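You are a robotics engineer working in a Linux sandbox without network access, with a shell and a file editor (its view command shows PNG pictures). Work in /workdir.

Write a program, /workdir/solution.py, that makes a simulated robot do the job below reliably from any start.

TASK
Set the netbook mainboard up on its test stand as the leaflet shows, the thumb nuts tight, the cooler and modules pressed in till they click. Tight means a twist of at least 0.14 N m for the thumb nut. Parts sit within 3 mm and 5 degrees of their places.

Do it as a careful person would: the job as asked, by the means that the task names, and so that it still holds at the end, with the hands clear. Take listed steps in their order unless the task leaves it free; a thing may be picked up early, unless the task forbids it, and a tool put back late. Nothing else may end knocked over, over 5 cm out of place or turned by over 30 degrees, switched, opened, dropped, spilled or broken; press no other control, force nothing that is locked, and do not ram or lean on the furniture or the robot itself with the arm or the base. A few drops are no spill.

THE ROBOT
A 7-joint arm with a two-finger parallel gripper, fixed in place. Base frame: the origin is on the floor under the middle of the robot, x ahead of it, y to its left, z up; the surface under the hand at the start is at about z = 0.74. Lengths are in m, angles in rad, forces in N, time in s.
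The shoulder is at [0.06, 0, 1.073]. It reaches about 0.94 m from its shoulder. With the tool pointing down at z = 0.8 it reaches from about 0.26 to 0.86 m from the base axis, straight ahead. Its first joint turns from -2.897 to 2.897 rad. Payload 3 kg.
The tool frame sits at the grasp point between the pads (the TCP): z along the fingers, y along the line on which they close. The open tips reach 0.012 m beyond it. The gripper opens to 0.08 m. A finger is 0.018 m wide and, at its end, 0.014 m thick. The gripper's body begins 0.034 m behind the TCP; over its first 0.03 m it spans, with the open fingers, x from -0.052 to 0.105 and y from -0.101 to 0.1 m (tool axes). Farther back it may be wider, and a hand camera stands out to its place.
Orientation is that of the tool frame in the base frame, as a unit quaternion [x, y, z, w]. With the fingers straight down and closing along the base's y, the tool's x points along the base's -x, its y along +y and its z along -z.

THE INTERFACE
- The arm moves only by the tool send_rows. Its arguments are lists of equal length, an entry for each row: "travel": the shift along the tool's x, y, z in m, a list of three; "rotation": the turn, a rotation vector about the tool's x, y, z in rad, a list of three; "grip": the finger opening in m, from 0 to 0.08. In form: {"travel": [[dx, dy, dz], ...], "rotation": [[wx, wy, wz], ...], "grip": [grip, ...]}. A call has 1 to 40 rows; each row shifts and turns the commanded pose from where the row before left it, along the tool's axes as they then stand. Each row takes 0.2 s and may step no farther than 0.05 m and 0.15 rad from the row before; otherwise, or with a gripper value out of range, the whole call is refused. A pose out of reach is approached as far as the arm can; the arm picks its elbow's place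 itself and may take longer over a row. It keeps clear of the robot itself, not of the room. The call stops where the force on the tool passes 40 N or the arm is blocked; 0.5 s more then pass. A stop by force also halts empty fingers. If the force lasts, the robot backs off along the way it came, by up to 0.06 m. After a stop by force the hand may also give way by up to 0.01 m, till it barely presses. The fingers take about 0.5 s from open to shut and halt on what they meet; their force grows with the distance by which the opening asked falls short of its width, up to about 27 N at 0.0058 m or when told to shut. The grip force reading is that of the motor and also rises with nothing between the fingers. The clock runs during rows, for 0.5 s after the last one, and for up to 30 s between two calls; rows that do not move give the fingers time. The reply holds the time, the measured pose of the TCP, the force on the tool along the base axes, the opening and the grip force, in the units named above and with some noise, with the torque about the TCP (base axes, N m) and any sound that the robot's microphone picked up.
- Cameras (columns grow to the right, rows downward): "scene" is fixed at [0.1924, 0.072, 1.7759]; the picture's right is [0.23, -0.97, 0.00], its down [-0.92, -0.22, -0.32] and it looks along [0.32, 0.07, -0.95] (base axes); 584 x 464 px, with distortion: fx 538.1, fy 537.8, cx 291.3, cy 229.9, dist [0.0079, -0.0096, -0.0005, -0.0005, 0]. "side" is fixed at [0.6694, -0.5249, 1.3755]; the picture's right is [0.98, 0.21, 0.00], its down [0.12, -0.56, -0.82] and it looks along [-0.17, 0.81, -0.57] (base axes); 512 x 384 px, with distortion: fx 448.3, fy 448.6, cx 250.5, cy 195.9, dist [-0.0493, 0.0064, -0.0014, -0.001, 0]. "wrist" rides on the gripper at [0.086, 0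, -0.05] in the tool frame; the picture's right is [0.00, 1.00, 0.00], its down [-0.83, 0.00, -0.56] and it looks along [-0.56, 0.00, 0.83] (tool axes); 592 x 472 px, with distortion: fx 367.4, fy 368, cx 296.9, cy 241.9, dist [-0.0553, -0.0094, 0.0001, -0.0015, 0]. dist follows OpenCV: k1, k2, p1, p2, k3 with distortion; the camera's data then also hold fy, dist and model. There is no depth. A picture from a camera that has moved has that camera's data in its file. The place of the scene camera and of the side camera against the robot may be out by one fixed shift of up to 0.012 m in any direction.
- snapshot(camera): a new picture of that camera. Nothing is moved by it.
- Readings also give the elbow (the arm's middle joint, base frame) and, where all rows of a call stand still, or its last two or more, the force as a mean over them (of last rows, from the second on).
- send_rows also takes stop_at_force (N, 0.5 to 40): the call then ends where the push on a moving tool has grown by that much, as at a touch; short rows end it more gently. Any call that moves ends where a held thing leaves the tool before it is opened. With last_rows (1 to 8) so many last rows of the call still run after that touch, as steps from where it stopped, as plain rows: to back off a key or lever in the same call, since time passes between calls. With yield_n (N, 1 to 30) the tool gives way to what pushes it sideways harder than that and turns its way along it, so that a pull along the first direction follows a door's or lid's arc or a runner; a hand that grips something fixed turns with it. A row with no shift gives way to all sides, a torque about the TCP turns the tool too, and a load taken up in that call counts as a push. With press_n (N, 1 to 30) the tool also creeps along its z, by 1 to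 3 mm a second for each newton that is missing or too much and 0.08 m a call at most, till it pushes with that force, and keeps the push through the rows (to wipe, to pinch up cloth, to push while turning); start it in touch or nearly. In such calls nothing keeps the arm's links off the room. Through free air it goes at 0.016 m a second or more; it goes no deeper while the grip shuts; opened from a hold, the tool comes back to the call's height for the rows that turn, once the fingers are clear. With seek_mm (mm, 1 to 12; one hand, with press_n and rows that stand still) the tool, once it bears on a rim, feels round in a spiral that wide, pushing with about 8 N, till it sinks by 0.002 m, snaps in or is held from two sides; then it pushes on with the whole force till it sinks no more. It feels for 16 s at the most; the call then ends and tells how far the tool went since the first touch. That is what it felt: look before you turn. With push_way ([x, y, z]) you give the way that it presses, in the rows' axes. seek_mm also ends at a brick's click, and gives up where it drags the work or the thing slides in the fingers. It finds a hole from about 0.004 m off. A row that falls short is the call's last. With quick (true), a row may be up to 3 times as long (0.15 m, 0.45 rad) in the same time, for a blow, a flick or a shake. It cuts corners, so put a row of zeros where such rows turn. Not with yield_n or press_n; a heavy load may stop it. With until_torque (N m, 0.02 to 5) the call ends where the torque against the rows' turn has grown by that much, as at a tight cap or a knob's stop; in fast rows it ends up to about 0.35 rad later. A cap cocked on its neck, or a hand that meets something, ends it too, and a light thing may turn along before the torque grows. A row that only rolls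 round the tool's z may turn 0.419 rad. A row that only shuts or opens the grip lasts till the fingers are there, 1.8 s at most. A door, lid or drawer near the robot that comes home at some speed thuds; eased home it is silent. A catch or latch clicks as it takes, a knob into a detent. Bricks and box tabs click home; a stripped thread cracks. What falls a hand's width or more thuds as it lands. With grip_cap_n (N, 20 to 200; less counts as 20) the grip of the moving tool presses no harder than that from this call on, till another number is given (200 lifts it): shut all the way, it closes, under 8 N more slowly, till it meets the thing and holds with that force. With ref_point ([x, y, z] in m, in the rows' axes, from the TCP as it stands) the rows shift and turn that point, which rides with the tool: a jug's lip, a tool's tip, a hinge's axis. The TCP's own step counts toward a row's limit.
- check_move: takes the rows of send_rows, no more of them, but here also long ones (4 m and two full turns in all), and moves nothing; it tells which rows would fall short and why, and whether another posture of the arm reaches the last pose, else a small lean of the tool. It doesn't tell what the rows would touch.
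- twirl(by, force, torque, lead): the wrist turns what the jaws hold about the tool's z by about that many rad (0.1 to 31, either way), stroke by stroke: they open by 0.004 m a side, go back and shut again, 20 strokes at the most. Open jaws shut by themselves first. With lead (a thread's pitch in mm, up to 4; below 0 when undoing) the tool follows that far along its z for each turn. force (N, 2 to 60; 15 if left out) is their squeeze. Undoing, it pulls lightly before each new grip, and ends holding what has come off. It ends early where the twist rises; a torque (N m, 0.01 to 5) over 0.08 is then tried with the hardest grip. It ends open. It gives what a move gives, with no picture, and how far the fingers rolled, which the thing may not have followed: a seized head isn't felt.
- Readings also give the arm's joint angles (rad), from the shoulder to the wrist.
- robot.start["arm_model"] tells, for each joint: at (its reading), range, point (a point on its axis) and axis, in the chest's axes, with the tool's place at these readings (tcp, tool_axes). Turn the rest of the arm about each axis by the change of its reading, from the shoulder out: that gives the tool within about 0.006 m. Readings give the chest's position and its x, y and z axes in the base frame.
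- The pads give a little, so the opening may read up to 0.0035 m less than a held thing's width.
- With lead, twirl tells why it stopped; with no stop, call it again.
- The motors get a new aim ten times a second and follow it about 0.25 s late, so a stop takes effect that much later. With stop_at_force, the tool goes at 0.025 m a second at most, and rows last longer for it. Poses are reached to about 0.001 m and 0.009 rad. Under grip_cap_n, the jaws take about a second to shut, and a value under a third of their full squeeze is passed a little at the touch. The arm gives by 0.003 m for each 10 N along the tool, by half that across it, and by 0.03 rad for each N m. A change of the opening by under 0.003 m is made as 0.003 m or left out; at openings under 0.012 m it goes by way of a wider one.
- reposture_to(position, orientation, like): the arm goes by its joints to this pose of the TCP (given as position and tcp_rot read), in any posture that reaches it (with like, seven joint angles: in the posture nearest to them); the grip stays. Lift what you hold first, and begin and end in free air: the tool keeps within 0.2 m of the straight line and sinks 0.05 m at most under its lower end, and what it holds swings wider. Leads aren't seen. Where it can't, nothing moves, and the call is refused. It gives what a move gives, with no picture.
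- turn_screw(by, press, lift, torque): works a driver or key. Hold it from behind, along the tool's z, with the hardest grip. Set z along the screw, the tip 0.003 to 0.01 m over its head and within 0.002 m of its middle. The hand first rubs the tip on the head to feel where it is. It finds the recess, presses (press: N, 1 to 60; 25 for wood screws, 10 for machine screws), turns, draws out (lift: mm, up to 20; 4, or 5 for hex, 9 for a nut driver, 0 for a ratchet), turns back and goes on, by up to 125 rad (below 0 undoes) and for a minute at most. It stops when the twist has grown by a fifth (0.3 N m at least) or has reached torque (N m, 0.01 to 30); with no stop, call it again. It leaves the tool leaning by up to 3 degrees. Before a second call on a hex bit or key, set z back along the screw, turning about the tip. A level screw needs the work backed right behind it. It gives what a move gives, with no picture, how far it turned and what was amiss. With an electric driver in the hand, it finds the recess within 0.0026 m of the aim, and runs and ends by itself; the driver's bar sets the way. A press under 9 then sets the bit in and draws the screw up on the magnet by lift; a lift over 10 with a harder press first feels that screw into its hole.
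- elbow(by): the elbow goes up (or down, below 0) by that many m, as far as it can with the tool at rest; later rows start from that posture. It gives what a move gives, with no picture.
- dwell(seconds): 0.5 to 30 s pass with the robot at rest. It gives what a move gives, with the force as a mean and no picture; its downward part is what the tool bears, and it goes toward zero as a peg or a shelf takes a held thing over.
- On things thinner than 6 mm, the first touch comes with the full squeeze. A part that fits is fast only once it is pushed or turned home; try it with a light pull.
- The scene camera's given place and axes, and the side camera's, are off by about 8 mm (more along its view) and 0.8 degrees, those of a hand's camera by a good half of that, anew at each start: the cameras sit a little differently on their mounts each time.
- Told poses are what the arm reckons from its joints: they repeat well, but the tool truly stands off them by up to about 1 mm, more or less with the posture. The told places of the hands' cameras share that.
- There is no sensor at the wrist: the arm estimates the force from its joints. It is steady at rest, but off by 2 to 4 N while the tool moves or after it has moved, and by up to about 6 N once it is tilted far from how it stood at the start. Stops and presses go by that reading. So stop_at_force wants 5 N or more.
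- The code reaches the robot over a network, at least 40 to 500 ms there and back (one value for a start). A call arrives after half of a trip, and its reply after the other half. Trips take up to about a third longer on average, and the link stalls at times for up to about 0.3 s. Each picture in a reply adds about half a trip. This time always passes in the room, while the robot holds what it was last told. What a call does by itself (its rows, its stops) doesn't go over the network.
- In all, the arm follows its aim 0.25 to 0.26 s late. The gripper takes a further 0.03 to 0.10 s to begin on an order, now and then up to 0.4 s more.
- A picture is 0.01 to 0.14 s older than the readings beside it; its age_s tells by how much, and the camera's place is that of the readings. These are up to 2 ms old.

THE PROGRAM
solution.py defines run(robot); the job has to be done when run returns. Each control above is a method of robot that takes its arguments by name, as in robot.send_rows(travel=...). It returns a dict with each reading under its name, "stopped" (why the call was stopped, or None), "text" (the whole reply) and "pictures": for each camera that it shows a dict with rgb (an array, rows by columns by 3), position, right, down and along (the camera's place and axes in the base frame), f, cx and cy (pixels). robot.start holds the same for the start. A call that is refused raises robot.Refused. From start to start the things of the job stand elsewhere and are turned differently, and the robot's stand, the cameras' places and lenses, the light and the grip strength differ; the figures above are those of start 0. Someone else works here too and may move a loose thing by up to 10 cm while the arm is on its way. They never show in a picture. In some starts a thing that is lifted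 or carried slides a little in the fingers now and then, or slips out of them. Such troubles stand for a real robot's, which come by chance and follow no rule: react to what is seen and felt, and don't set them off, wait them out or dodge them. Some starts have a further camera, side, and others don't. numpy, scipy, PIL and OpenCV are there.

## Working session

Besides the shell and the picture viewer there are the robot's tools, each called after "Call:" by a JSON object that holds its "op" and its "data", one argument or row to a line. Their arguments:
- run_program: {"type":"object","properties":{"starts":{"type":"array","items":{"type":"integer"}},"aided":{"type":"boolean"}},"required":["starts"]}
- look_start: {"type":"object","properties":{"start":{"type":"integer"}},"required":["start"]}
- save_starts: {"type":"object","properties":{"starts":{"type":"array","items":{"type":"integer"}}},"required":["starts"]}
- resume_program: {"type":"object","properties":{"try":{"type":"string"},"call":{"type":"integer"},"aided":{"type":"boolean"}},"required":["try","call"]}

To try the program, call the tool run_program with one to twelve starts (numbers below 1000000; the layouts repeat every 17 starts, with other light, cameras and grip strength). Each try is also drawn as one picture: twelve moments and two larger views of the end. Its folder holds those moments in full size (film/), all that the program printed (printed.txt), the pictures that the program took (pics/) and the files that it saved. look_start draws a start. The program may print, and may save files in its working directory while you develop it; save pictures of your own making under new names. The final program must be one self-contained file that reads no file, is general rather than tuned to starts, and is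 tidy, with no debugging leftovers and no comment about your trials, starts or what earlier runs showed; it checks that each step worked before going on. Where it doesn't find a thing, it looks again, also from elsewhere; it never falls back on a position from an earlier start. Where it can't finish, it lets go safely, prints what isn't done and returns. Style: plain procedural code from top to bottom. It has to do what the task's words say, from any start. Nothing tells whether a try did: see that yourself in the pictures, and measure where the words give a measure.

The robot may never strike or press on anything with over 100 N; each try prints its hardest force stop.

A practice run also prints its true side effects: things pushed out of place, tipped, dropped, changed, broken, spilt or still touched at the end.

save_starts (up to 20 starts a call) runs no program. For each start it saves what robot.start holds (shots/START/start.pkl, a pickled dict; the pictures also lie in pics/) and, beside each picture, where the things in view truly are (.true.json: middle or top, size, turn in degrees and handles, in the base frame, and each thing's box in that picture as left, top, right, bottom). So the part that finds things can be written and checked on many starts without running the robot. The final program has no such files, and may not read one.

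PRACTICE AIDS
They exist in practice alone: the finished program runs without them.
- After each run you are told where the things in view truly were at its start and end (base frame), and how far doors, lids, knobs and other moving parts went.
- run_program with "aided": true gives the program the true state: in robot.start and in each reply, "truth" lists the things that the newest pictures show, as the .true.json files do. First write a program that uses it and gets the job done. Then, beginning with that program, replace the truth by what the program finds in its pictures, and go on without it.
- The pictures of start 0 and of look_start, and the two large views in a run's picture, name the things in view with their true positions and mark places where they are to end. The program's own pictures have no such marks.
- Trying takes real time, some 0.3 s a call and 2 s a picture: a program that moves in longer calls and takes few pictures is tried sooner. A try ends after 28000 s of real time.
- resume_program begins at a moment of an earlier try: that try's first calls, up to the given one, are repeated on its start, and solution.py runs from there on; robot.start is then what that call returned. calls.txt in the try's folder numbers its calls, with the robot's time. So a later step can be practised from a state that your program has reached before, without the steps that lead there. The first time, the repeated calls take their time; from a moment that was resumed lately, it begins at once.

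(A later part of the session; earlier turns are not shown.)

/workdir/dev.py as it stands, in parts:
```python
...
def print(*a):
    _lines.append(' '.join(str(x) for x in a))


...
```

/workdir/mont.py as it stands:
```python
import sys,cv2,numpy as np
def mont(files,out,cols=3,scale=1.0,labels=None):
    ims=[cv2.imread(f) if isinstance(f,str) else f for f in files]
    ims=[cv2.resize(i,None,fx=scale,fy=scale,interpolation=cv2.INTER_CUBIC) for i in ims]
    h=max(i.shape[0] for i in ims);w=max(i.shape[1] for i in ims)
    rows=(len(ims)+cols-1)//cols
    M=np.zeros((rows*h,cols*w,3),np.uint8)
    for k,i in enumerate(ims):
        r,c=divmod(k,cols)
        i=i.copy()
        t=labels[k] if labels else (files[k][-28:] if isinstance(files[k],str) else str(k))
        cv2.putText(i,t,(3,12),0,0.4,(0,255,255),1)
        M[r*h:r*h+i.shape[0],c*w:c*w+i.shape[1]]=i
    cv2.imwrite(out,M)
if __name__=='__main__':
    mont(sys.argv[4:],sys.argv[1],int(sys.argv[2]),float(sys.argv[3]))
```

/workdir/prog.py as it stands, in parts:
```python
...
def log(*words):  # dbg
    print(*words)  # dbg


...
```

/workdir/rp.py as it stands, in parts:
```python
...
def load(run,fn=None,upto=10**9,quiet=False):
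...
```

```bash
cd /workdir; grep -v "place \[" runs/029_start43/out.txt | head -40 | cut -c1-170; echo; grep -v "place \[" runs/030_start54/out.txt | cut -c1-170 | head -120
```

```text
resumed 026_start43 110 {'stop': 3} 0.3
    fit [576.  430.8 755. ] lean 90 fit 0.52 sil 0.76 [(115, 90), (115, 90), (112, 90), (111, 90), (111, 90), (111, 90), (110, 90), (110, 90)]
spacer t 229 call 25
  rescue lean 90 hand [-0.   0.   0.   0.6] [4.  0.  6.5] [-0. -0. -1.] 22.0 value -2.05 call 25
  down 20.727048995333348 [2.2, -0.6, 1.4]
  gap 11.9 19.0 [ 4.3 -0.   6.7]
  set down tilt -0.01 [593.3 349.8 761.5] 7.4 [0.9, -0.6, 1.4]
    fit [589.5 346.2 754.9] lean 90 fit 0.57 sil 0.96 [(109, 90), (108, 90), (108, 90), (107, 90), (107, 90), (106, 90), (106, 90), (105, 90)]
  rescue lean 90 hand [ 0.3  0.2 -0.   1.6] [4.  0.  8.1] [-1.  -0.3  0. ] 22.5 value 0.57 call 51
  down 22.027048995333303 [-1.1, 0.8, 4.3]
  gap 12.2 21.3 [4.1 0.  6.9]
  set down tilt -0.85 [412.3 301.8 755. ] -0.7 [2.0, -3.5, 1.8]
    fit [407.7 297.8 746.4] lean 179 fit 0.59 sil 0.85 [(129, 179), (129, 1), (128, 179), (128, 0), (127, 179), (126, 180), (126, 0), (124, 1)]
  colour [0. 0. 0.] 0.96
  sight spacer [-0.2 -0.4 -0.   0.   0.   0. ] fit 0.58
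  grasp tilt 0.0 spin -0.05 open 24 direct True q [1.023, 0.222, -0.288, 2.545, 0.169, 0.379, -0.068]
  close [-0.2 -0.2  0.5  0.   0.   0.2] fit 0.58 0.55
  gap 12.3 19.9 [-0.1 -0.  -0.5]
  hold near [-0.1  0.2 -0.2 -0.1  0.6 -0.1] 118 far [-0.3 -0.2  2.4] 117  call 81
  lower err [0.3 0.1] end [ 0.3  0.2 -0.3] F [-0.2, -3.2, 4.7] False
  seated [ 0.3  0.1  0.   0.   0.  -0. ] fit 0.49
spacer t 365 call 92
  colour [0. 0. 0.] 0.98
  sight spacer [-0.3 -0.1  0.   0.   0.  -0. ] fit 0.58
  grasp tilt 0.0 spin -0.02 open 24 direct True q [1.054, 0.379, -0.237, 2.272, 0.178, 0.51, -0.112]
  close [ 0.2  0.1 -0.3  0.   0.   0.1] fit 0.57 0.54
  gap 12.2 19.8 [-0.2  0.   0.7]
  hold near [-0.3 -0.2 -1.1  0.2  0.6 -0. ] 140 far [ 0.5 -1.6  1.4] 142  call 100
  lower err [0.1 0.3] end [ 0.8  0.6 -0. ] F [-1.6, -1.2, 3.1] False
  seated [ 0.5  0.1  0.   0.   0.  -0. ] fit 0.49
spacer t 394 call 111
  colour [0. 0. 0.] 0.84
  sight spacer [-0.2  0.1  0.   0.   0.  -0. ] fit 0.58
  grasp tilt 0.0 spin -0.05 open 24 direct True q [1.08, 0.134, -0.225, 2.686, 0.077, 0.316, 0.002]
  close [ 0.3 -0.  -0.4  0.   0.  -0.4] fit 0.53 0.48
  gap 12.2 20.0 [-0.6  0.  -0.3]
  hold near [ 0.4 -0.  -0.7  0.   0.3 -0. ] 150 far [ 0.6 -0.9  0.6] 150  call 121
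  lower err [ 0.7 -1.1] end [ 1.1 -0.9 20.4] F [0.7, -0.1, 0.2] True
  seek [-0.9 -0.1 -0.7] stopped in row 2: it sank and bears again, or is held from two sides; the commanded pose is now the measured one [-0.3, -0.5, 2.8]
  seated [-0.4 -0.4  0.   0.   0.  -0. ] fit 0.50

resumed 026_start54 613 {'go on': 1, 'attempts': 4, 'memory module': [0.45], 'drive card': [0.45], 'radio card': [0.45], 'fault display': [0.45], 'boot stick': [0.45], 'c
memory module t 1601 call 1
  sight memory module [-0.1 -1.2  0.   0.   0.  -0.1] fit 0.45
  grasp tilt 0.0 spin 0.13 open 80 direct True q [0.264, 0.752, 0.07, 1.604, -0.061, 0.744, -0.091]
  close [-0.1 -0.7  0.1 -2.4  0.   0.6] fit 0.52 0.47
  gap 67.3 17.1 [-0.8  0.   0.1]
  injected drop memory module 9
Trying again: the memory module slipped out of the fingers.
  at call 9 [626.3 285.  825.1]
    fit [631.2 259.9 747.9] lean 89 fit 0.33 sil 0.44 [(184, 89), (162, 90), (119, 91), (119, 89)]
memory module t 1666 call 32
  rescue lean 89 hand [-0.1 -0.   0.   1.3] [ 0.  -0.   6.2] [0. 0. 1.] 40.0 value -1.67 call 32
  down 13.373990320982216 [0.2, -0.7, 2.1]
  gap 29.0 16.4 [-0.7  0.   5.8]
  set down tilt -0.15 [547.7 108.8 753.2] -0.5 [0.1, 1.3, 2.7]
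    fit [548.  107.7 742.4] lean 93 fit 0.49 sil 0.51 [(299, 93), (234, 87), (186, 87), (184, 93)]
  rescue lean 93 hand [ 0.  -0.   0.   3.1] [-8.  -0.  10.3] [-1.  0.  0.] 77.6 value -0.13 call 54
  down 11.973990320982125 [-1.3, -0.6, 3.5]
  gap 66.7 16.6 [-7.7 -0.  10.6]
  deeper 0.20 [0.4 0.4 0.9] [-0.3, -1.5, 3.0] call 61
  gap 66.7 17.6 [-0.1  0.   5.6]
  swing 0.10 [ -0. -54.  -2.] [-0.1  0.   5.6] -1.57 call 65
  swung [-0.1 -0.7  0.5] [-5.4, -5.2, 1.5] None
  hold near [-1.6  0.1  1.5  0.2  3.5 -0.1] 306 far [-6.3  5.1 18.6] 323 SLID call 71
  lower err [0.1 0.5] end [-0.1  0.1  4.5] F [-0.7, 0.0, 1.2] True
  wiggle 3 [ 0.2 -0.2 -1.5] [-0.5, 0.0, 2.2]
  press -1.1 [-5.4, -3.3, 33.9] False
  height 1.9
  press -0.6 [-3.3, -4.3, 32.2] False
  seated [-0.8  0.3  0.   0.   0.   0.1] fit 0.25
Trying again: the memory module is not home.
    fit [572.2 388.1 749.2] lean 139 fit 0.47 sil 0.35 [(139, 139), (139, 41), (106, 142), (94, 36)]
memory module t 1889 call 146
Trying again: there is no room to grasp the memory module.
    fit [609.7 350.1 749.2] lean 41 fit 0.38 sil 0.32 [(106, 139), (106, 41), (80, 37), (70, 143)]
memory module t 1945 call 169
  rescue lean 41 hand [ 0.  -0.   0.   3.4] [-4.   0.   6.8] [1. 0. 0.] 77.6 value 0.09 call 169
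  down 21.073990320982148 [0.9, -0.1, -0.6]
Trying again: the fingers missed the memory module.
Not finished (test goes on): the memory module would not go on
memory module t 1963 call 178
  rescue lean 41 hand [ 0.  -0.   0.   3.4] [-4.   0.   6.8] [1. 0. 0.] 77.6 value 0.09 call 178
  down 20.273990320982193 [0.4, 0.8, 1.1]
Trying again: the fingers missed the memory module.
    fit [727.7 227.2 765.4] lean 175 fit 0.52 sil 0.35 [(143, 175), (139, 4), (133, 176), (100, 4)]
memory module t 2033 call 210
  rescue lean 175 hand [-0.2  0.4  0.   3.3] [-0.  -0.   6.6] [1. 0. 0.] 77.6 value -0.77 call 210
  down 25.573990320982148 [-1.5, -0.5, 0.1]
Trying again: the fingers missed the memory module.
    fit [614.4 345.6 749.7] lean 40 fit 0.36 sil 0.28 [(99, 40), (93, 139), (68, 36), (61, 146)]
memory module t 2107 call 242
  rescue lean 40 hand [ 0.  -0.   0.   3.4] [-6.   0.   6.2] [1. 0. 0.] 77.6 value -0.45 call 242
  down 21.773990320982193 [-0.5, 0.4, 1.4]
Trying again: the fingers missed the memory module.
    fit [726.5 232.1 763.5] lean 4 fit 0.51 sil 0.32 [(146, 175), (146, 4), (136, 2), (123, 176)]
memory module t 2177 call 272
  colour [2. 1. 0.] 0.18
Trying again: the memory module is not where it was.
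Not finished (test goes on): the memory module would not go on
drive card t 2192 call 279
  sight drive card [ 0.1  1.   0.   0.   0.  -0. ] fit 0.42
  grasp tilt 0.0 spin 0.09 open 34 direct True q [0.562, 0.658, -0.22, 1.792, 0.218, 0.667, -0.225]
  close [-0.1 -1.  -0.6 -3.3  0.  -0.2] fit 0.51 0.52
  gap 22.0 16.9 [-1.7  0.   0.4]
  injected drop drive card 287
Trying again: the drive card slipped out of the fingers.
  at call 287 [603.1 291.3 816.3]
    fit [495.2 274.4 757.7] lean 89 fit 0.33 sil 0.36 [(54, 89), (53, 90), (53, 89), (53, 89)]
drive card t 2251 call 306
  rescue lean 89 hand [-0.1  0.1  0.   0.2] [-0.   0.   4.4] [-0. -0. -1.] 47.0 value -1.71 call 306
  down 22.27399032098208 [-0.6, 1.5, 0.7]
Trying again: the fingers missed the drive card.
    fit [614.3 255.1 743.8] lean 91 fit 0.39 sil 0.46 [(141, 91), (137, 91), (119, 88), (109, 89)]
drive card t 2317 call 333
  rescue lean 91 hand [-0.  -0.   0.   1.8] [-4.  -0.   9.1] [0. 0. 1.] 52.0 value -1.62 call 333
  down 13.273990320982193 [-0.3, 1.0, 0.1]
  gap 41.2 17.5 [-4.2  0.   9.9]
  set down tilt -0.01 [553.1 128.  753.6] 1.0 [-0.9, -1.6, 0.8]
    fit [552.6 132.8 743.7] lean 91 fit 0.40 sil 0.52 [(144, 91), (140, 91), (129, 89), (118, 89)]
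  rescue lean 91 hand [-0.  0.  0. -0.] [-6.  -0.   9.3] [1. 0. 0.] 32 value -0.06 call 355
  down 11.973990320982125 [-1.8, -0.2, 2.6]
  gap 21.2 17.1 [-6.1  0.   9.7]
  deeper 0.63 [0.  0.7 1.4] [1.1, 0.1, 1.7] call 364
  gap 21.2 17.2 [0.6 0.  4.5]
  swing 0.39 [-78.   0.  -2.] [ 0.6 -0.   4.5] 1.56 call 368
  swung [-1.1  2.7  1.6] [-3.3, 3.1, -1.2] None
  hold near [-2.7  0.7  0.2  0.1  0.2 -0.1] 120 far [ -2.9   6.1 -13.9] 166 SLID call 377
  lower err [-0.2  0.4] end [ 0.4  0.6 -1. ] F [0.1, 1.1, 1.2] False
  press -2.7 [0.2, 0.9, 0.6] False
  height -4.0
  press -2.1 [0.5, 0.4, 1.6] False
  seated [ 0.6 -0.3  0.   0.   0.  -0.1] fit 0.15
Trying again: the drive card is not home.
    fit [541.2 390.1 769.9] lean 108 fit 0.45 sil 0.35 [(147, 108), (100, 73), (75, 73), (70, 107)]
drive card t 2519 call 423
  rescue lean 108 hand [-0.   0.   0.   0.1] [ 6.  -0.   8.7] [1. 0. 0.] 32 value -0.25 call 423
  down 34.07399032098215 [-0.2, 1.8, 0.9]
  gap 24.9 43.0 [ 6.4 -0.   8.1]
  swing 0.32 [-78.   0.  -2.] [6.4 0.  8.1] 1.89 call 428
  hold near [ 3.3  0.3  0.3  0.1 -3.8 -0.7] 110 far [-2.8  7.3  1.4] 187 SLID call 438
  hold near [ 0.   0.3 -0.1  0.   0.2 -0. ] 202 far [ 0.1 -0.2  0.3] 202  call 445
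  hold near [ 0.1 -0.1  0.1  0.1  0.  -0. ] 185 far [0.2 0.  0. ] 185  call 452
  hold near [ 0.1 -0.1 -0.1 -0.  -0.1  0. ] 182 far [ 0.  -0.1 -0.1] 181  call 459
  set down tilt -1.86 [290.  391.8 803.9] 1.4 [-0.7, 1.1, -1.1]
Trying again: the drive card did not go on.
Not finished (test goes on): the drive card would not go on
radio card t 2637 call 469
  sight radio card [-0.1 -0.1  0.   0.   0.  -0.1] fit 0.46
  grasp tilt 0.0 spin 0.17 open 34 direct True q [0.429, 0.672, -0.162, 1.759, 0.176, 0.672, -0.283]
  close [ 0.1  0.1 -0.4 -1.5 -0.  -0. ] fit 0.29 0.17
  gap 21.5 16.7 [-0.5 -0.   0.9]
  injected drop radio card 479
Trying again: the radio card slipped out of the fingers.
  at call 479 [615.5 266.1 817.3]
    fit [620.4 254.  741.6] lean 89 fit 0.55 sil 0.68 [(128, 89), (111, 92), (111, 89), (94, 92)]
radio card t 2708 call 502
  rescue lean 89 hand [ 0.   0.  -0.  -1.5] [-6.  -0.   9.3] [-1.  0.  0.] 27 value -0.03 call 502
  down 12.17399032098217 [1.0, 0.4, 1.9]
  gap 21.2 18.2 [-6.2 -0.   9.7]
  deeper 0.70 [ 0.1  0.1 -0.4] [-0.7, 0.0, 3.8] call 511
```

```bash
cd /workdir && grep -v "place \[" runs/030_start54/out.txt | cut -c1-170 | sed -n '120,220p'; python3 - <<'E'
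import pickle, numpy as np
l=pickle.load(open('/workdir/runs/030_start54/log.pkl','rb'))
for i,(n,k,r) in enumerate(l):
    if r.get('stopped') and 'force' in r['stopped'] or (r.get('ft_force') and np.linalg.norm(r['ft_force'])>30): print(i,n,r.get('position'),r.get('ft_force'),(r.get('stopped') or '')[:150])
E
cat show.py pv.py
```

```text
  deeper 0.70 [ 0.1  0.1 -0.4] [-0.7, 0.0, 3.8] call 511
  gap 21.2 16.8 [0.5 0.  5.8]
  swing 0.40 [-78.   0.  -2.] [0.5 0.  5.8] 1.56 call 515
  swung [-1.4  2.1 -0.3] [-7.8, 4.0, -0.6] None
  hold near [ 1.6  0.1 -0.  -0.1  0.5  0.1] 65 far [  2.9   3.6 -18.5] 88 SLID call 521
  lower err [-0.5 -0.6] end [ 0.4  0.3 -0.1] F [0.0, 0.8, 3.8] False
  press -1.2 [-1.0, 0.6, 8.7] True
  height -1.3
  seated [-0.  -0.2  0.   0.   0.   0.2] fit 0.41
fault display t 2786 call 536
  sight fault display [-0.7 -1.8  0.   0.   0.  -0.2] fit 0.45
  grasp tilt 0.1 spin 0.09 open 28 direct True q [0.405, 0.607, -0.056, 1.836, 0.045, 0.752, -0.129]
  close [ 0.4  0.1  0.3  0.  -0.   0.3] fit 0.49 0.47
  gap 22.0 16.8 [-0.3 -0.  -0.1]
  injected drop fault display 544
Trying again: the fault display slipped out of the fingers.
  at call 544 [585.8 283.8 807.7]
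    fit [600.3 239.1 742.5] lean 85 fit 0.49 sil 0.44 [(118, 85), (105, 85), (66, 97), (66, 96)]
fault display t 2851 call 567
  rescue lean 85 hand [ 0.1 -0.   0.   1.1] [8. 0. 8.] [-1.  0.  0.] 27 value -2.98 call 567
Trying again: the hand was blocked on its way to the fault display.
    fit [600.1 235.9 744.3] lean 86 fit 0.27 sil 0.46 [(80, 86), (69, 84), (66, 97), (65, 97)]
fault display t 2913 call 591
  rescue lean 86 hand [ 0.   0.3 -0.  -0.5] [-8.   0.  10.6] [-0. -0. -1.] 39.0 value -4.90 call 591
  down 17.573990320982148 [0.4, -1.2, 2.6]
Trying again: the fingers missed the fault display.
    fit [600.6 239.1 742.3] lean 85 fit 0.49 sil 0.46 [(119, 85), (80, 86), (66, 96), (63, 96)]
fault display t 2980 call 618
  rescue lean 85 hand [ 0.1 -0.   0.   1.1] [8.  0.  8.2] [-1.  0.  0.] 27 value -0.82 call 618
Trying again: the hand was blocked on its way to the fault display.
Not finished (test goes on): the fault display would not go on
boot stick t 2997 call 624
  sight boot stick [-0.3  3.4  0.   0.   0.  -0.2] fit 0.48
  grasp tilt 0.0 spin 0.17 open 29 direct True q [0.497, 0.579, -0.234, 1.929, 0.241, 0.607, -0.335]
  close [-0.1  0.6 -0.4  0.3  0.   0.3] fit 0.42 0.39
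  gap 17.1 17.0 [-0.9  0.   0.8]
  injected drop boot stick 632
Trying again: the boot stick slipped out of the fingers.
  at call 632 [599.7 260.2 805.3]
    fit [615.1 261.3 748.9] lean 89 fit 0.30 sil 0.60 [(66, 89), (66, 89), (55, 93), (55, 93)]
boot stick t 3063 call 655
Trying again: there is no room to grasp the boot stick.
    fit [615.  261.2 748.5] lean 89 fit 0.30 sil 0.57 [(69, 89), (69, 89), (55, 90), (55, 90)]
boot stick t 3116 call 676
Trying again: there is no room to grasp the boot stick.
    fit [615.5 260.5 748.2] lean 91 fit 0.32 sil 0.57 [(74, 91), (74, 91), (55, 95), (55, 95)]
boot stick t 3172 call 699
Trying again: there is no room to grasp the boot stick.
Not finished (test goes on): the boot stick would not go on
clock battery t 3177 call 702
  sight clock battery [-0.  -1.7  0.   0.   0.  -0.1] fit 0.49
  grasp tilt 0.0 spin 0.13 open 32 direct True q [0.609, 0.52, -0.298, 2.054, 0.291, 0.557, -0.335]
  close [-0.1  0.9 -0.1  0.7  0.   0.1] fit 0.46 0.43
  gap 20.0 16.8 [-0.6 -0.   0.6]
  injected drop clock battery 710
Trying again: the clock battery slipped out of the fingers.
  at call 710 [578.3 266.3 806.4]
    fit [653.1 144.4 748.7] lean 91 fit 0.24 sil 0.16 [(32, 91), (32, 91), (19, 91), (19, 91)]
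    fit [627.9 317.7 752.6] lean 78 fit 0.20 sil 0.14 [(24, 78), (24, 78), (21, 100), (21, 100)]
    fit [613.  207.5 751.1] lean 78 fit 0.22 sil 0.16 [(29, 78), (29, 78), (20, 92), (20, 92)]
    fit [790.4  56.7 752.8] lean 101 fit 0.23 sil 0.15 [(32, 101), (32, 101), (30, 103), (30, 103)]
    fit [729.  272.2 753.8] lean 78 fit 0.20 sil 0.15 [(24, 78), (24, 78), (18, 102), (18, 102)]
    fit [643.9 150.8 747.3] lean 89 fit 0.17 sil 0.15 [(20, 89), (20, 89), (13, 87), (13, 87)]
    fit [307.7 105.8 751.9] lean 108 fit 0.14 sil 0.06 [(5, 108), (5, 108), (4, 71), (4, 71)]
Not finished (test goes on): the clock battery could not be found again
The mainboard is set up.
38 send_rows [0.5477, 0.1088, 0.7532] [0.1, 1.3, 2.7] stopped in row 9: the force on the tool changed by as much as was asked; the commanded pose now lies on the row's line, as far along as the tool got
77 send_rows [0.5513, 0.3358, 0.7958] [-0.7, 0.0, 1.2] stopped in row 4: the force on the tool changed by as much as was asked; the commanded pose now lies on the row's line, as far along as the tool got
94 send_rows [0.5515, 0.3352, 0.794] [-6.5, -3.4, 29.3] 
96 send_rows [0.5515, 0.335, 0.7935] [-4.8, -2.8, 31.6] 
97 send_rows [0.5514, 0.3347, 0.7931] [-5.4, -3.3, 33.9] 
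104 send_rows [0.5473, 0.3419, 0.8067] [0.1, 0.2, 3.2] stopped in row 11: the force on the tool changed by as much as was asked; the commanded pose now lies on the row's line, as far along as the tool got
117 send_rows [0.5476, 0.3412, 0.8061] [-3.9, -4.4, 31.3] 
118 send_rows [0.547, 0.3409, 0.8061] [-3.3, -4.3, 32.2] 
339 send_rows [0.5531, 0.128, 0.7536] [-0.9, -1.6, 0.8] stopped in row 9: the force on the tool changed by as much as was asked; the commanded pose now lies on the row's line, as far along as the tool got
363 send_rows [0.5345, 0.277, 0.7867] [1.1, 0.1, 1.7] stopped in row 9: the force on the tool changed by as much as was asked; the commanded pose now lies on the row's line, as far along as the tool got
432 send_rows [0.4548, 0.4178, 0.7585] [-2.2, 2.4, 2.8] stopped in row 5: the force on the tool changed by as much as was asked; the commanded pose now lies on the row's line, as far along as the tool got
463 send_rows [0.29, 0.3918, 0.8039] [-0.7, 1.1, -1.1] stopped in row 4: the force on the tool passed its limit at 92 N (the readings are from after the stop); the commanded pose is now the measured one
569 send_rows [0.6001, 0.2389, 0.757] [-0.6, -1.6, 1.6] stopped in row 12: the force on the tool changed by as much as was asked; the commanded pose now lies on the row's line, as far along as the tool got
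620 send_rows [0.6007, 0.2397, 0.757] [-1.6, 0.7, 1.5] stopped in row 12: the force on the tool changed by as much as was asked; the commanded pose now lies on the row's line, as far along as the tool got
import pickle,sys,numpy as np
L=pickle.load(open(f'runs/{sys.argv[1]}/log.pkl','rb'))
a,b=int(sys.argv[2]),int(sys.argv[3])
for i,(n,kw,r) in enumerate(L):
    if i<a or i>b: continue
    if n=='snapshot': print(i,n); continue
    print(i,n[:5],len(kw.get('travel',[])),*[f'{k[:4]}={v}' for k,v in kw.items() if k not in('travel','rotation','grip')],r['t'],(np.array(r['position'])*1e3).round(1),'g%.1f'%(r['finger_gap']*1e3),r['finger_force'],r['ft_force'],r['ft_torque'] if len(sys.argv)>4 else '',(r['stopped'] or '')[:60],r.get('heard') or '')
"pv.py RUN call[,call..] [x0 y0 x1 y1 scale]: logged pictures -> tmp/a.png"
import pickle,sys,cv2,numpy as np
from mont import mont
def pics(run,calls):
    L=pickle.load(open(f'runs/{run}/log.pkl','rb'))
    return [cv2.imdecode(list(L[c][2]['pictures'].values())[0]['rgb'],1)[...,::-1] for c in calls]
if __name__=='__main__':
    calls=[int(c) for c in sys.argv[2].split(',')]
    ims=pics(sys.argv[1],calls);sc=1
    if len(sys.argv)>3:
        x0,y0,x1,y1=map(int,sys.argv[3:7]);sc=float(sys.argv[7]);ims=[i[y0:y1,x0:x1] for i in ims]
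    ims=[(255*(i/255)**.7).astype(np.uint8) for i in ims]
    mont(ims,'tmp/a.png',min(len(ims),max(1,int(1400/(ims[0].shape[1]*sc)))),sc,[str(c) for c in calls])
```

View /workdir/runs/030_start54/film.png

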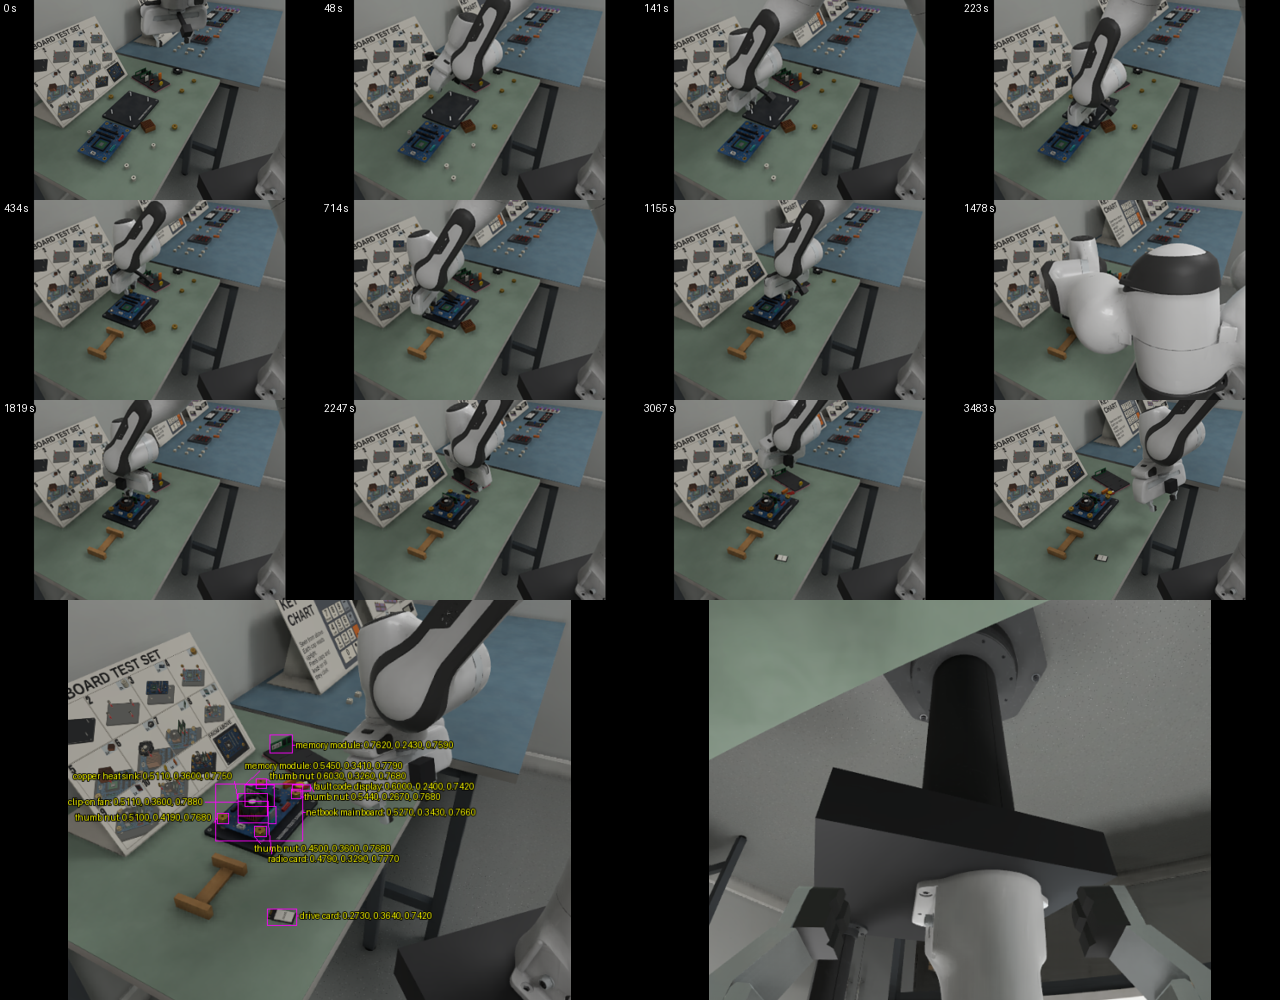

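```bash
cd /workdir; for d in runs/024* runs/025* runs/026* runs/027* runs/028*; do echo "$d: lifts $(grep -c '^  gap' $d/out.txt) | $(grep -o 'the [a-z ]* slipped out' $d/out.txt | sed 's/the //; s/ slipped out//' | tr '\n' ',') | SLID $(grep -c SLID $d/out.txt) | $(grep -c 'set up' $d/out.txt)"; done; python3 - <<'E'
import pickle, numpy as np
l=pickle.load(open('/workdir/runs/030_start54/log.pkl','rb'))
def tr(i,name):
    r=l[i][2]
    return [(np.round(np.array(t['middle'])*1000,1).tolist() if 'middle' in t else t, {k:v for k,v in t.items() if k not in('middle','name','box')}) for t in r.get('truth',[]) if name in t['name']]
print(l[71][2]['truth'][0])
for i in (31,53,71,120): print(i,l[i][0],tr(i,'memory'))
for i in (354,377,400): print(i,l[i][0],tr(i,'drive'))
for i in (521,): print(i,l[i][0],tr(i,'radio'))
print([i for i in range(30,130) if l[i][0]=='snapshot'])
print([i for i in range(330,440) if l[i][0]=='snapshot'])
E
```

```text
runs/024_start19: lifts 19 | nut,nut,nut,nut,nut,nut,nut,nut,nut, | SLID 0 | 0
runs/024_start32: lifts 27 | nut,nut, | SLID 0 | 0
runs/024_start40: lifts 5 | board, | SLID 0 | 0
runs/025_start41: lifts 20 |  | SLID 2 | 1
runs/025_start43: lifts 8 |  | SLID 0 | 0
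runs/025_start44: lifts 0 |  | SLID 0 | 0
runs/025_start46: lifts 20 |  | SLID 3 | 1
runs/025_start47: lifts 10 | spacer, | SLID 1 | 0
runs/025_start52: lifts 9 |  | SLID 0 | 0
runs/025_start53: lifts 24 | spacer,spacer,heat sink, | SLID 13 | 0
runs/025_start57: lifts 5 | board, | SLID 0 | 0
runs/026_start43: lifts 2 | spacer, | SLID 0 | 0
runs/026_start44: lifts 9 |  | SLID 0 | 0
runs/026_start47: lifts 19 |  | SLID 0 | 1
runs/026_start52: lifts 19 |  | SLID 1 | 1
runs/026_start53: lifts 24 | board,nut,nut,nut, | SLID 0 | 1
runs/026_start54: lifts 18 |  | SLID 1 | 1
runs/026_start56: lifts 18 | spacer, | SLID 0 | 1
runs/026_start57: lifts 9 | board, | SLID 0 | 0
runs/026_start58: lifts 20 |  | SLID 0 | 1
runs/026_start63: lifts 20 |  | SLID 0 | 1
runs/027_start44: lifts 10 |  | SLID 0 | 1
runs/028_start57: lifts 14 | nut, | SLID 0 | 1
{'name': 'nylon spacer', 'centre': [0.51, 0.419, 0.754], 'size': [0.013, 0.012, 0.012], 'yaw': 174.0, 'tilt': 0, 'foot_top_z': [0.748, 0.76]}
31 snapshot [({'name': 'memory module', 'centre': [0.761, 0.242, 0.759], 'size': [0.003, 0.068, 0.03], 'yaw': -154.0, 'tilt': 3, 'foot_top_z': [0.744, 0.774]}, {'centre': [0.761, 0.242, 0.759], 'size': [0.003, 0.068, 0.03], 'yaw': -154.0, 'tilt': 3, 'foot_top_z': [0.744, 0.774]}), ({'name': 'memory module', 'centre': [0.634, 0.26, 0.747], 'size': [0.003, 0.068, 0.03], 'yaw': -79.0, 'tilt': 90, 'foot_top_z': [0.739, 0.754]}, {'centre': [0.634, 0.26, 0.747], 'size': [0.003, 0.068, 0.03], 'yaw': -79.0, 'tilt': 90, 'foot_top_z': [0.739, 0.754]})]
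53 snapshot [({'name': 'memory module', 'centre': [0.761, 0.242, 0.759], 'size': [0.003, 0.068, 0.03], 'yaw': -154.0, 'tilt': 3, 'foot_top_z': [0.744, 0.774]}, {'centre': [0.761, 0.242, 0.759], 'size': [0.003, 0.068, 0.03], 'yaw': -154.0, 'tilt': 3, 'foot_top_z': [0.744, 0.774]}), ({'name': 'memory module', 'centre': [0.548, 0.108, 0.742], 'size': [0.003, 0.068, 0.03], 'yaw': -167.0, 'tilt': 90, 'foot_top_z': [0.74, 0.743]}, {'centre': [0.548, 0.108, 0.742], 'size': [0.003, 0.068, 0.03], 'yaw': -167.0, 'tilt': 90, 'foot_top_z': [0.74, 0.743]})]
71 snapshot [({'name': 'memory module', 'centre': [0.761, 0.242, 0.759], 'size': [0.003, 0.068, 0.03], 'yaw': -154.0, 'tilt': 3, 'foot_top_z': [0.744, 0.774]}, {'centre': [0.761, 0.242, 0.759], 'size': [0.003, 0.068, 0.03], 'yaw': -154.0, 'tilt': 3, 'foot_top_z': [0.744, 0.774]}), ({'name': 'memory module', 'centre': [0.544, 0.343, 0.821], 'size': [0.003, 0.068, 0.03], 'yaw': 135.0, 'tilt': 19, 'foot_top_z': [0.806, 0.835]}, {'centre': [0.544, 0.343, 0.821], 'size': [0.003, 0.068, 0.03], 'yaw': 135.0, 'tilt': 19, 'foot_top_z': [0.806, 0.835]})]
120 snapshot [({'name': 'memory module', 'centre': [0.761, 0.242, 0.759], 'size': [0.003, 0.068, 0.03], 'yaw': -154.0, 'tilt': 3, 'foot_top_z': [0.744, 0.774]}, {'centre': [0.761, 0.242, 0.759], 'size': [0.003, 0.068, 0.03], 'yaw': -154.0, 'tilt': 3, 'foot_top_z': [0.744, 0.774]}), ({'name': 'memory module', 'centre': [0.545, 0.341, 0.779], 'size': [0.003, 0.068, 0.03], 'yaw': 134.0, 'tilt': 4, 'foot_top_z': [0.762, 0.796]}, {'centre': [0.545, 0.341, 0.779], 'size': [0.003, 0.068, 0.03], 'yaw': 134.0, 'tilt': 4, 'foot_top_z': [0.762, 0.796]})]
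354 snapshot [({'name': 'drive card', 'centre': [0.552, 0.133, 0.742], 'size': [0.022, 0.003, 0.042], 'yaw': -75.0, 'tilt': 90, 'foot_top_z': [0.74, 0.743]}, {'centre': [0.552, 0.133, 0.742], 'size': [0.022, 0.003, 0.042], 'yaw': -75.0, 'tilt': 90, 'foot_top_z': [0.74, 0.743]})]
377 snapshot [({'name': 'drive card', 'centre': [0.543, 0.393, 0.833], 'size': [0.022, 0.003, 0.042], 'yaw': 134.0, 'tilt': 10, 'foot_top_z': [0.812, 0.854]}, {'centre': [0.543, 0.393, 0.833], 'size': [0.022, 0.003, 0.042], 'yaw': 134.0, 'tilt': 10, 'foot_top_z': [0.812, 0.854]})]
400 send_rows [({'name': 'drive card', 'centre': [0.541, 0.39, 0.77], 'size': [0.022, 0.003, 0.042], 'yaw': 133.0, 'tilt': 106, 'foot_top_z': [0.763, 0.778]}, {'centre': [0.541, 0.39, 0.77], 'size': [0.022, 0.003, 0.042], 'yaw': 133.0, 'tilt': 106, 'foot_top_z': [0.763, 0.778]})]
521 snapshot [({'name': 'radio card', 'centre': [0.479, 0.328, 0.82], 'size': [0.022, 0.003, 0.03], 'yaw': -46.0, 'tilt': 19, 'foot_top_z': [0.805, 0.834]}, {'centre': [0.479, 0.328, 0.82], 'size': [0.022, 0.003, 0.03], 'yaw': -46.0, 'tilt': 19, 'foot_top_z': [0.805, 0.834]})]
[31, 47, 49, 51, 53, 71, 120, 127, 129]
[332, 348, 350, 352, 354, 377, 399, 406, 408, 410, 412, 416, 418, 420, 422, 438]
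```

```bash
cd /workdir && python3 pv.py 030_start54 47,49,71,348,350,377 140 100 460 420 1.4; cat t11.py | head -30; cat t3.py | head -30
```

```text
import builtins;pr=builtins.print
from t3 import *
def logged(run,calls,held=None):
    L=pickle.load(open(f'runs/{run}/log.pkl','rb'));out=[]
    for c in calls:
        k=c
        while 'position' not in L[k][2]: k-=1
        P.job.clicked=False;note(L[k][2]);P.job.robot=SimpleNamespace(snapshot=lambda camera:P._unpack(L[c][2]));P.job.held=held
        v=look();v.tool=P.job.tool;v.call=c;v.truth=L[c][2].get('truth');out.append(v)
    return out
if __name__=='__main__':
    load_state('024_start40',178)
    V=logged('024_start40',[142,144,146,148])
    rest=next(t for t in job.things if t.name=='rest').pose
    ims=[]
    for v in V[:2]:
        for z in (-2,-24):
            im=sample(v.image,project(v,grid(rest@frame(z=z),160,110,.4)))[::-1].astype(np.uint8).copy()
            for x in range(-80,81,10): cv2.line(im,(int((x+80)/.4),0),(int((x+80)/.4),8 if x else 20),(255,0,0))
            for y in range(-50,51,10): cv2.line(im,(0,int((55-y)/.4)),(8 if y else 20,int((55-y)/.4)),(255,0,0))
            ims.append(im)
    mont(ims,'tmp/a.png',2,1)
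import pickle,numpy as np,cv2
from devprog import *
import devprog as P
from mont import mont
H0=offset(pickle.load(open('ba1.pkl','rb'))[0]*[1e3,1e3,1e3,1,1,1])
def old(run):
    out=[]
    for p,pos,R in pickle.load(open(f'runs/{run}/pics.pkl','rb')):
        v=make_view(p);v.pose=v.told@H0;v.tool=np.eye(4);v.tool[:3,:3]=R;v.tool[:3,3]=pos*1e3;out.append(v)
    return out
def overlay(v,shape,pose,sc=3,pad=14,gam=.6,sp=3):
    pts,n,px,cl=nearest_edges(v,shape,pose,1.5)
    uv=project(v,apply(pose,pts))
    if not len(uv): return np.zeros((9,9,3),np.uint8)
    a=np.maximum(uv.min(0)-pad,0).astype(int);b=(uv.max(0)+pad).astype(int)
    im=(255*(v.image[a[1]:b[1],a[0]:b[0],::-1]/255)**gam).astype(np.uint8)
    if sc>20: sc=sc/max(im.shape[:2])
    im=cv2.resize(im,None,fx=sc,fy=sc,interpolation=cv2.INTER_CUBIC)
    for q,c in zip((uv-a+.5)*sc-.5,cl): cv2.circle(im,tuple(int(round(t*8)) for t in q),7,(0,255,0) if c>.3 else (0,0,255),-1,cv2.LINE_AA,3)
    return im
def fitdims(views,fn,x,n=4):
    "fn(x)->(shape,[pose per view])"
    x=np.array(x,float)
    for it in range(n):
        sh,ps=fn(x);D=[]
        for vi,(v,p) in enumerate(zip(views,ps)):
            for k,c in enumerate(sh):
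                pts,nn,px,cl=nearest_edges(v,[c],p,2.5 if it==0 else 1.5);c=c.reshape(-1,3)
                if len(pts):
                    # barycentric on nearest hull side
```

View /workdir/tmp/a.png

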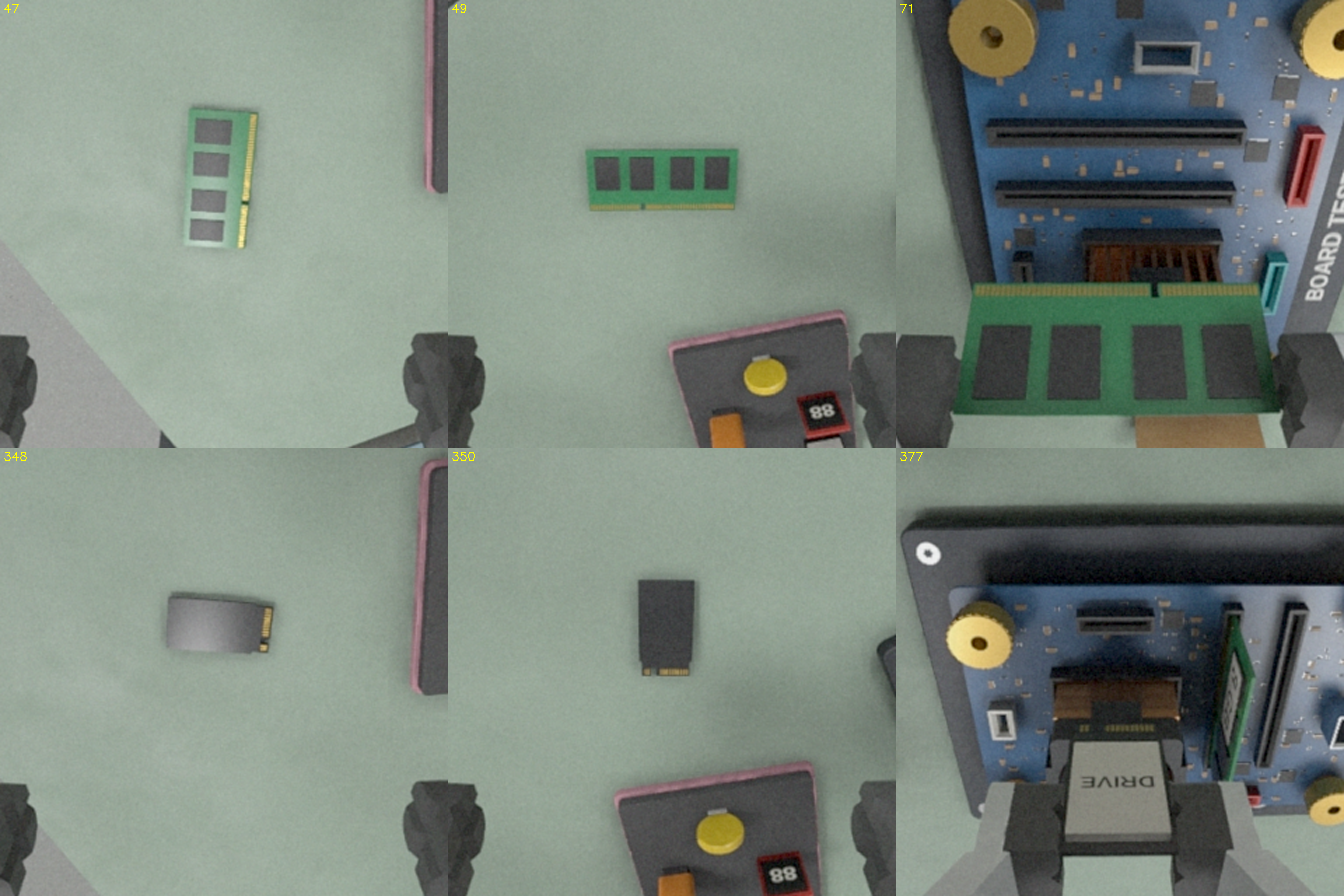

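```bash
cd /workdir; python3 - <<'E'
import pickle
l=pickle.load(open('/workdir/runs/030_start54/log.pkl','rb'))
print([i for i in range(530,760) if l[i][0]=='snapshot'])
for i in (566,654,740):
    print(i,[(t['name'],t['centre'],t['yaw'],t['tilt']) for t in l[i][2].get('truth',[]) if t['name'][:4] in('faul','boot','cloc','larg')])
E
python3 pv.py 030_start54 560,564,648,650,652,654 140 60 460 380 1.4
```

```text
[535, 537, 540, 548, 550, 552, 554, 558, 560, 562, 566, 574, 576, 578, 580, 584, 586, 588, 590, 601, 603, 605, 607, 611, 613, 615, 617, 625, 628, 636, 638, 640, 642, 646, 650, 652, 654, 659, 661, 663, 665, 669, 671, 673, 675, 680, 682, 684, 686, 690, 692, 694, 698, 703, 706, 716, 718, 720, 722, 726, 728, 730, 732, 736, 738, 740, 744, 748, 750, 752, 756, 759]
566 [('fault code display', [0.6, 0.239, 0.742], -3.0, 85)]
654 [('fault code display', [0.6, 0.24, 0.742], -1.0, 85)]
740 [('fault code display', [0.6, 0.24, 0.742], 2.0, 85)]Traceback (most recent call last):
  File "/workdir/pv.py", line 9, in <module>
    ims=pics(sys.argv[1],calls);sc=1
  File "/workdir/pv.py", line 6, in pics
    return [cv2.imdecode(list(L[c][2]['pictures'].values())[0]['rgb'],1)[...,::-1] for c in calls]
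                         ~~~~~~~~~~~~~~~~~~~~~~~~~~~~~~~~~~^^^
IndexError: list index out of range
```

View /workdir/tmp/a.png

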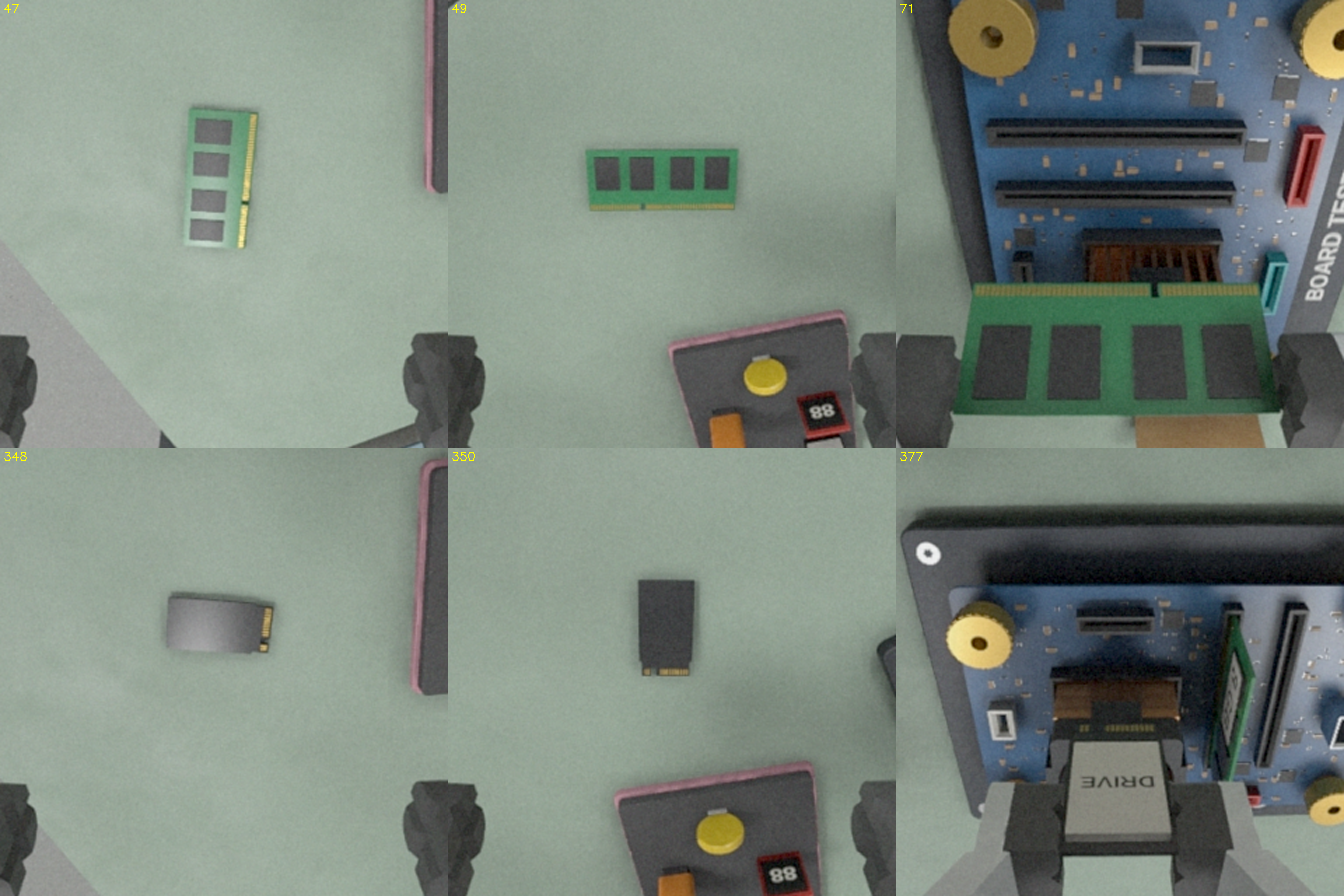

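```bash
cd /workdir && python3 pv.py 030_start54 560,562,646,650,728,730 140 60 460 380 1.4
```

```text
(no output)
```

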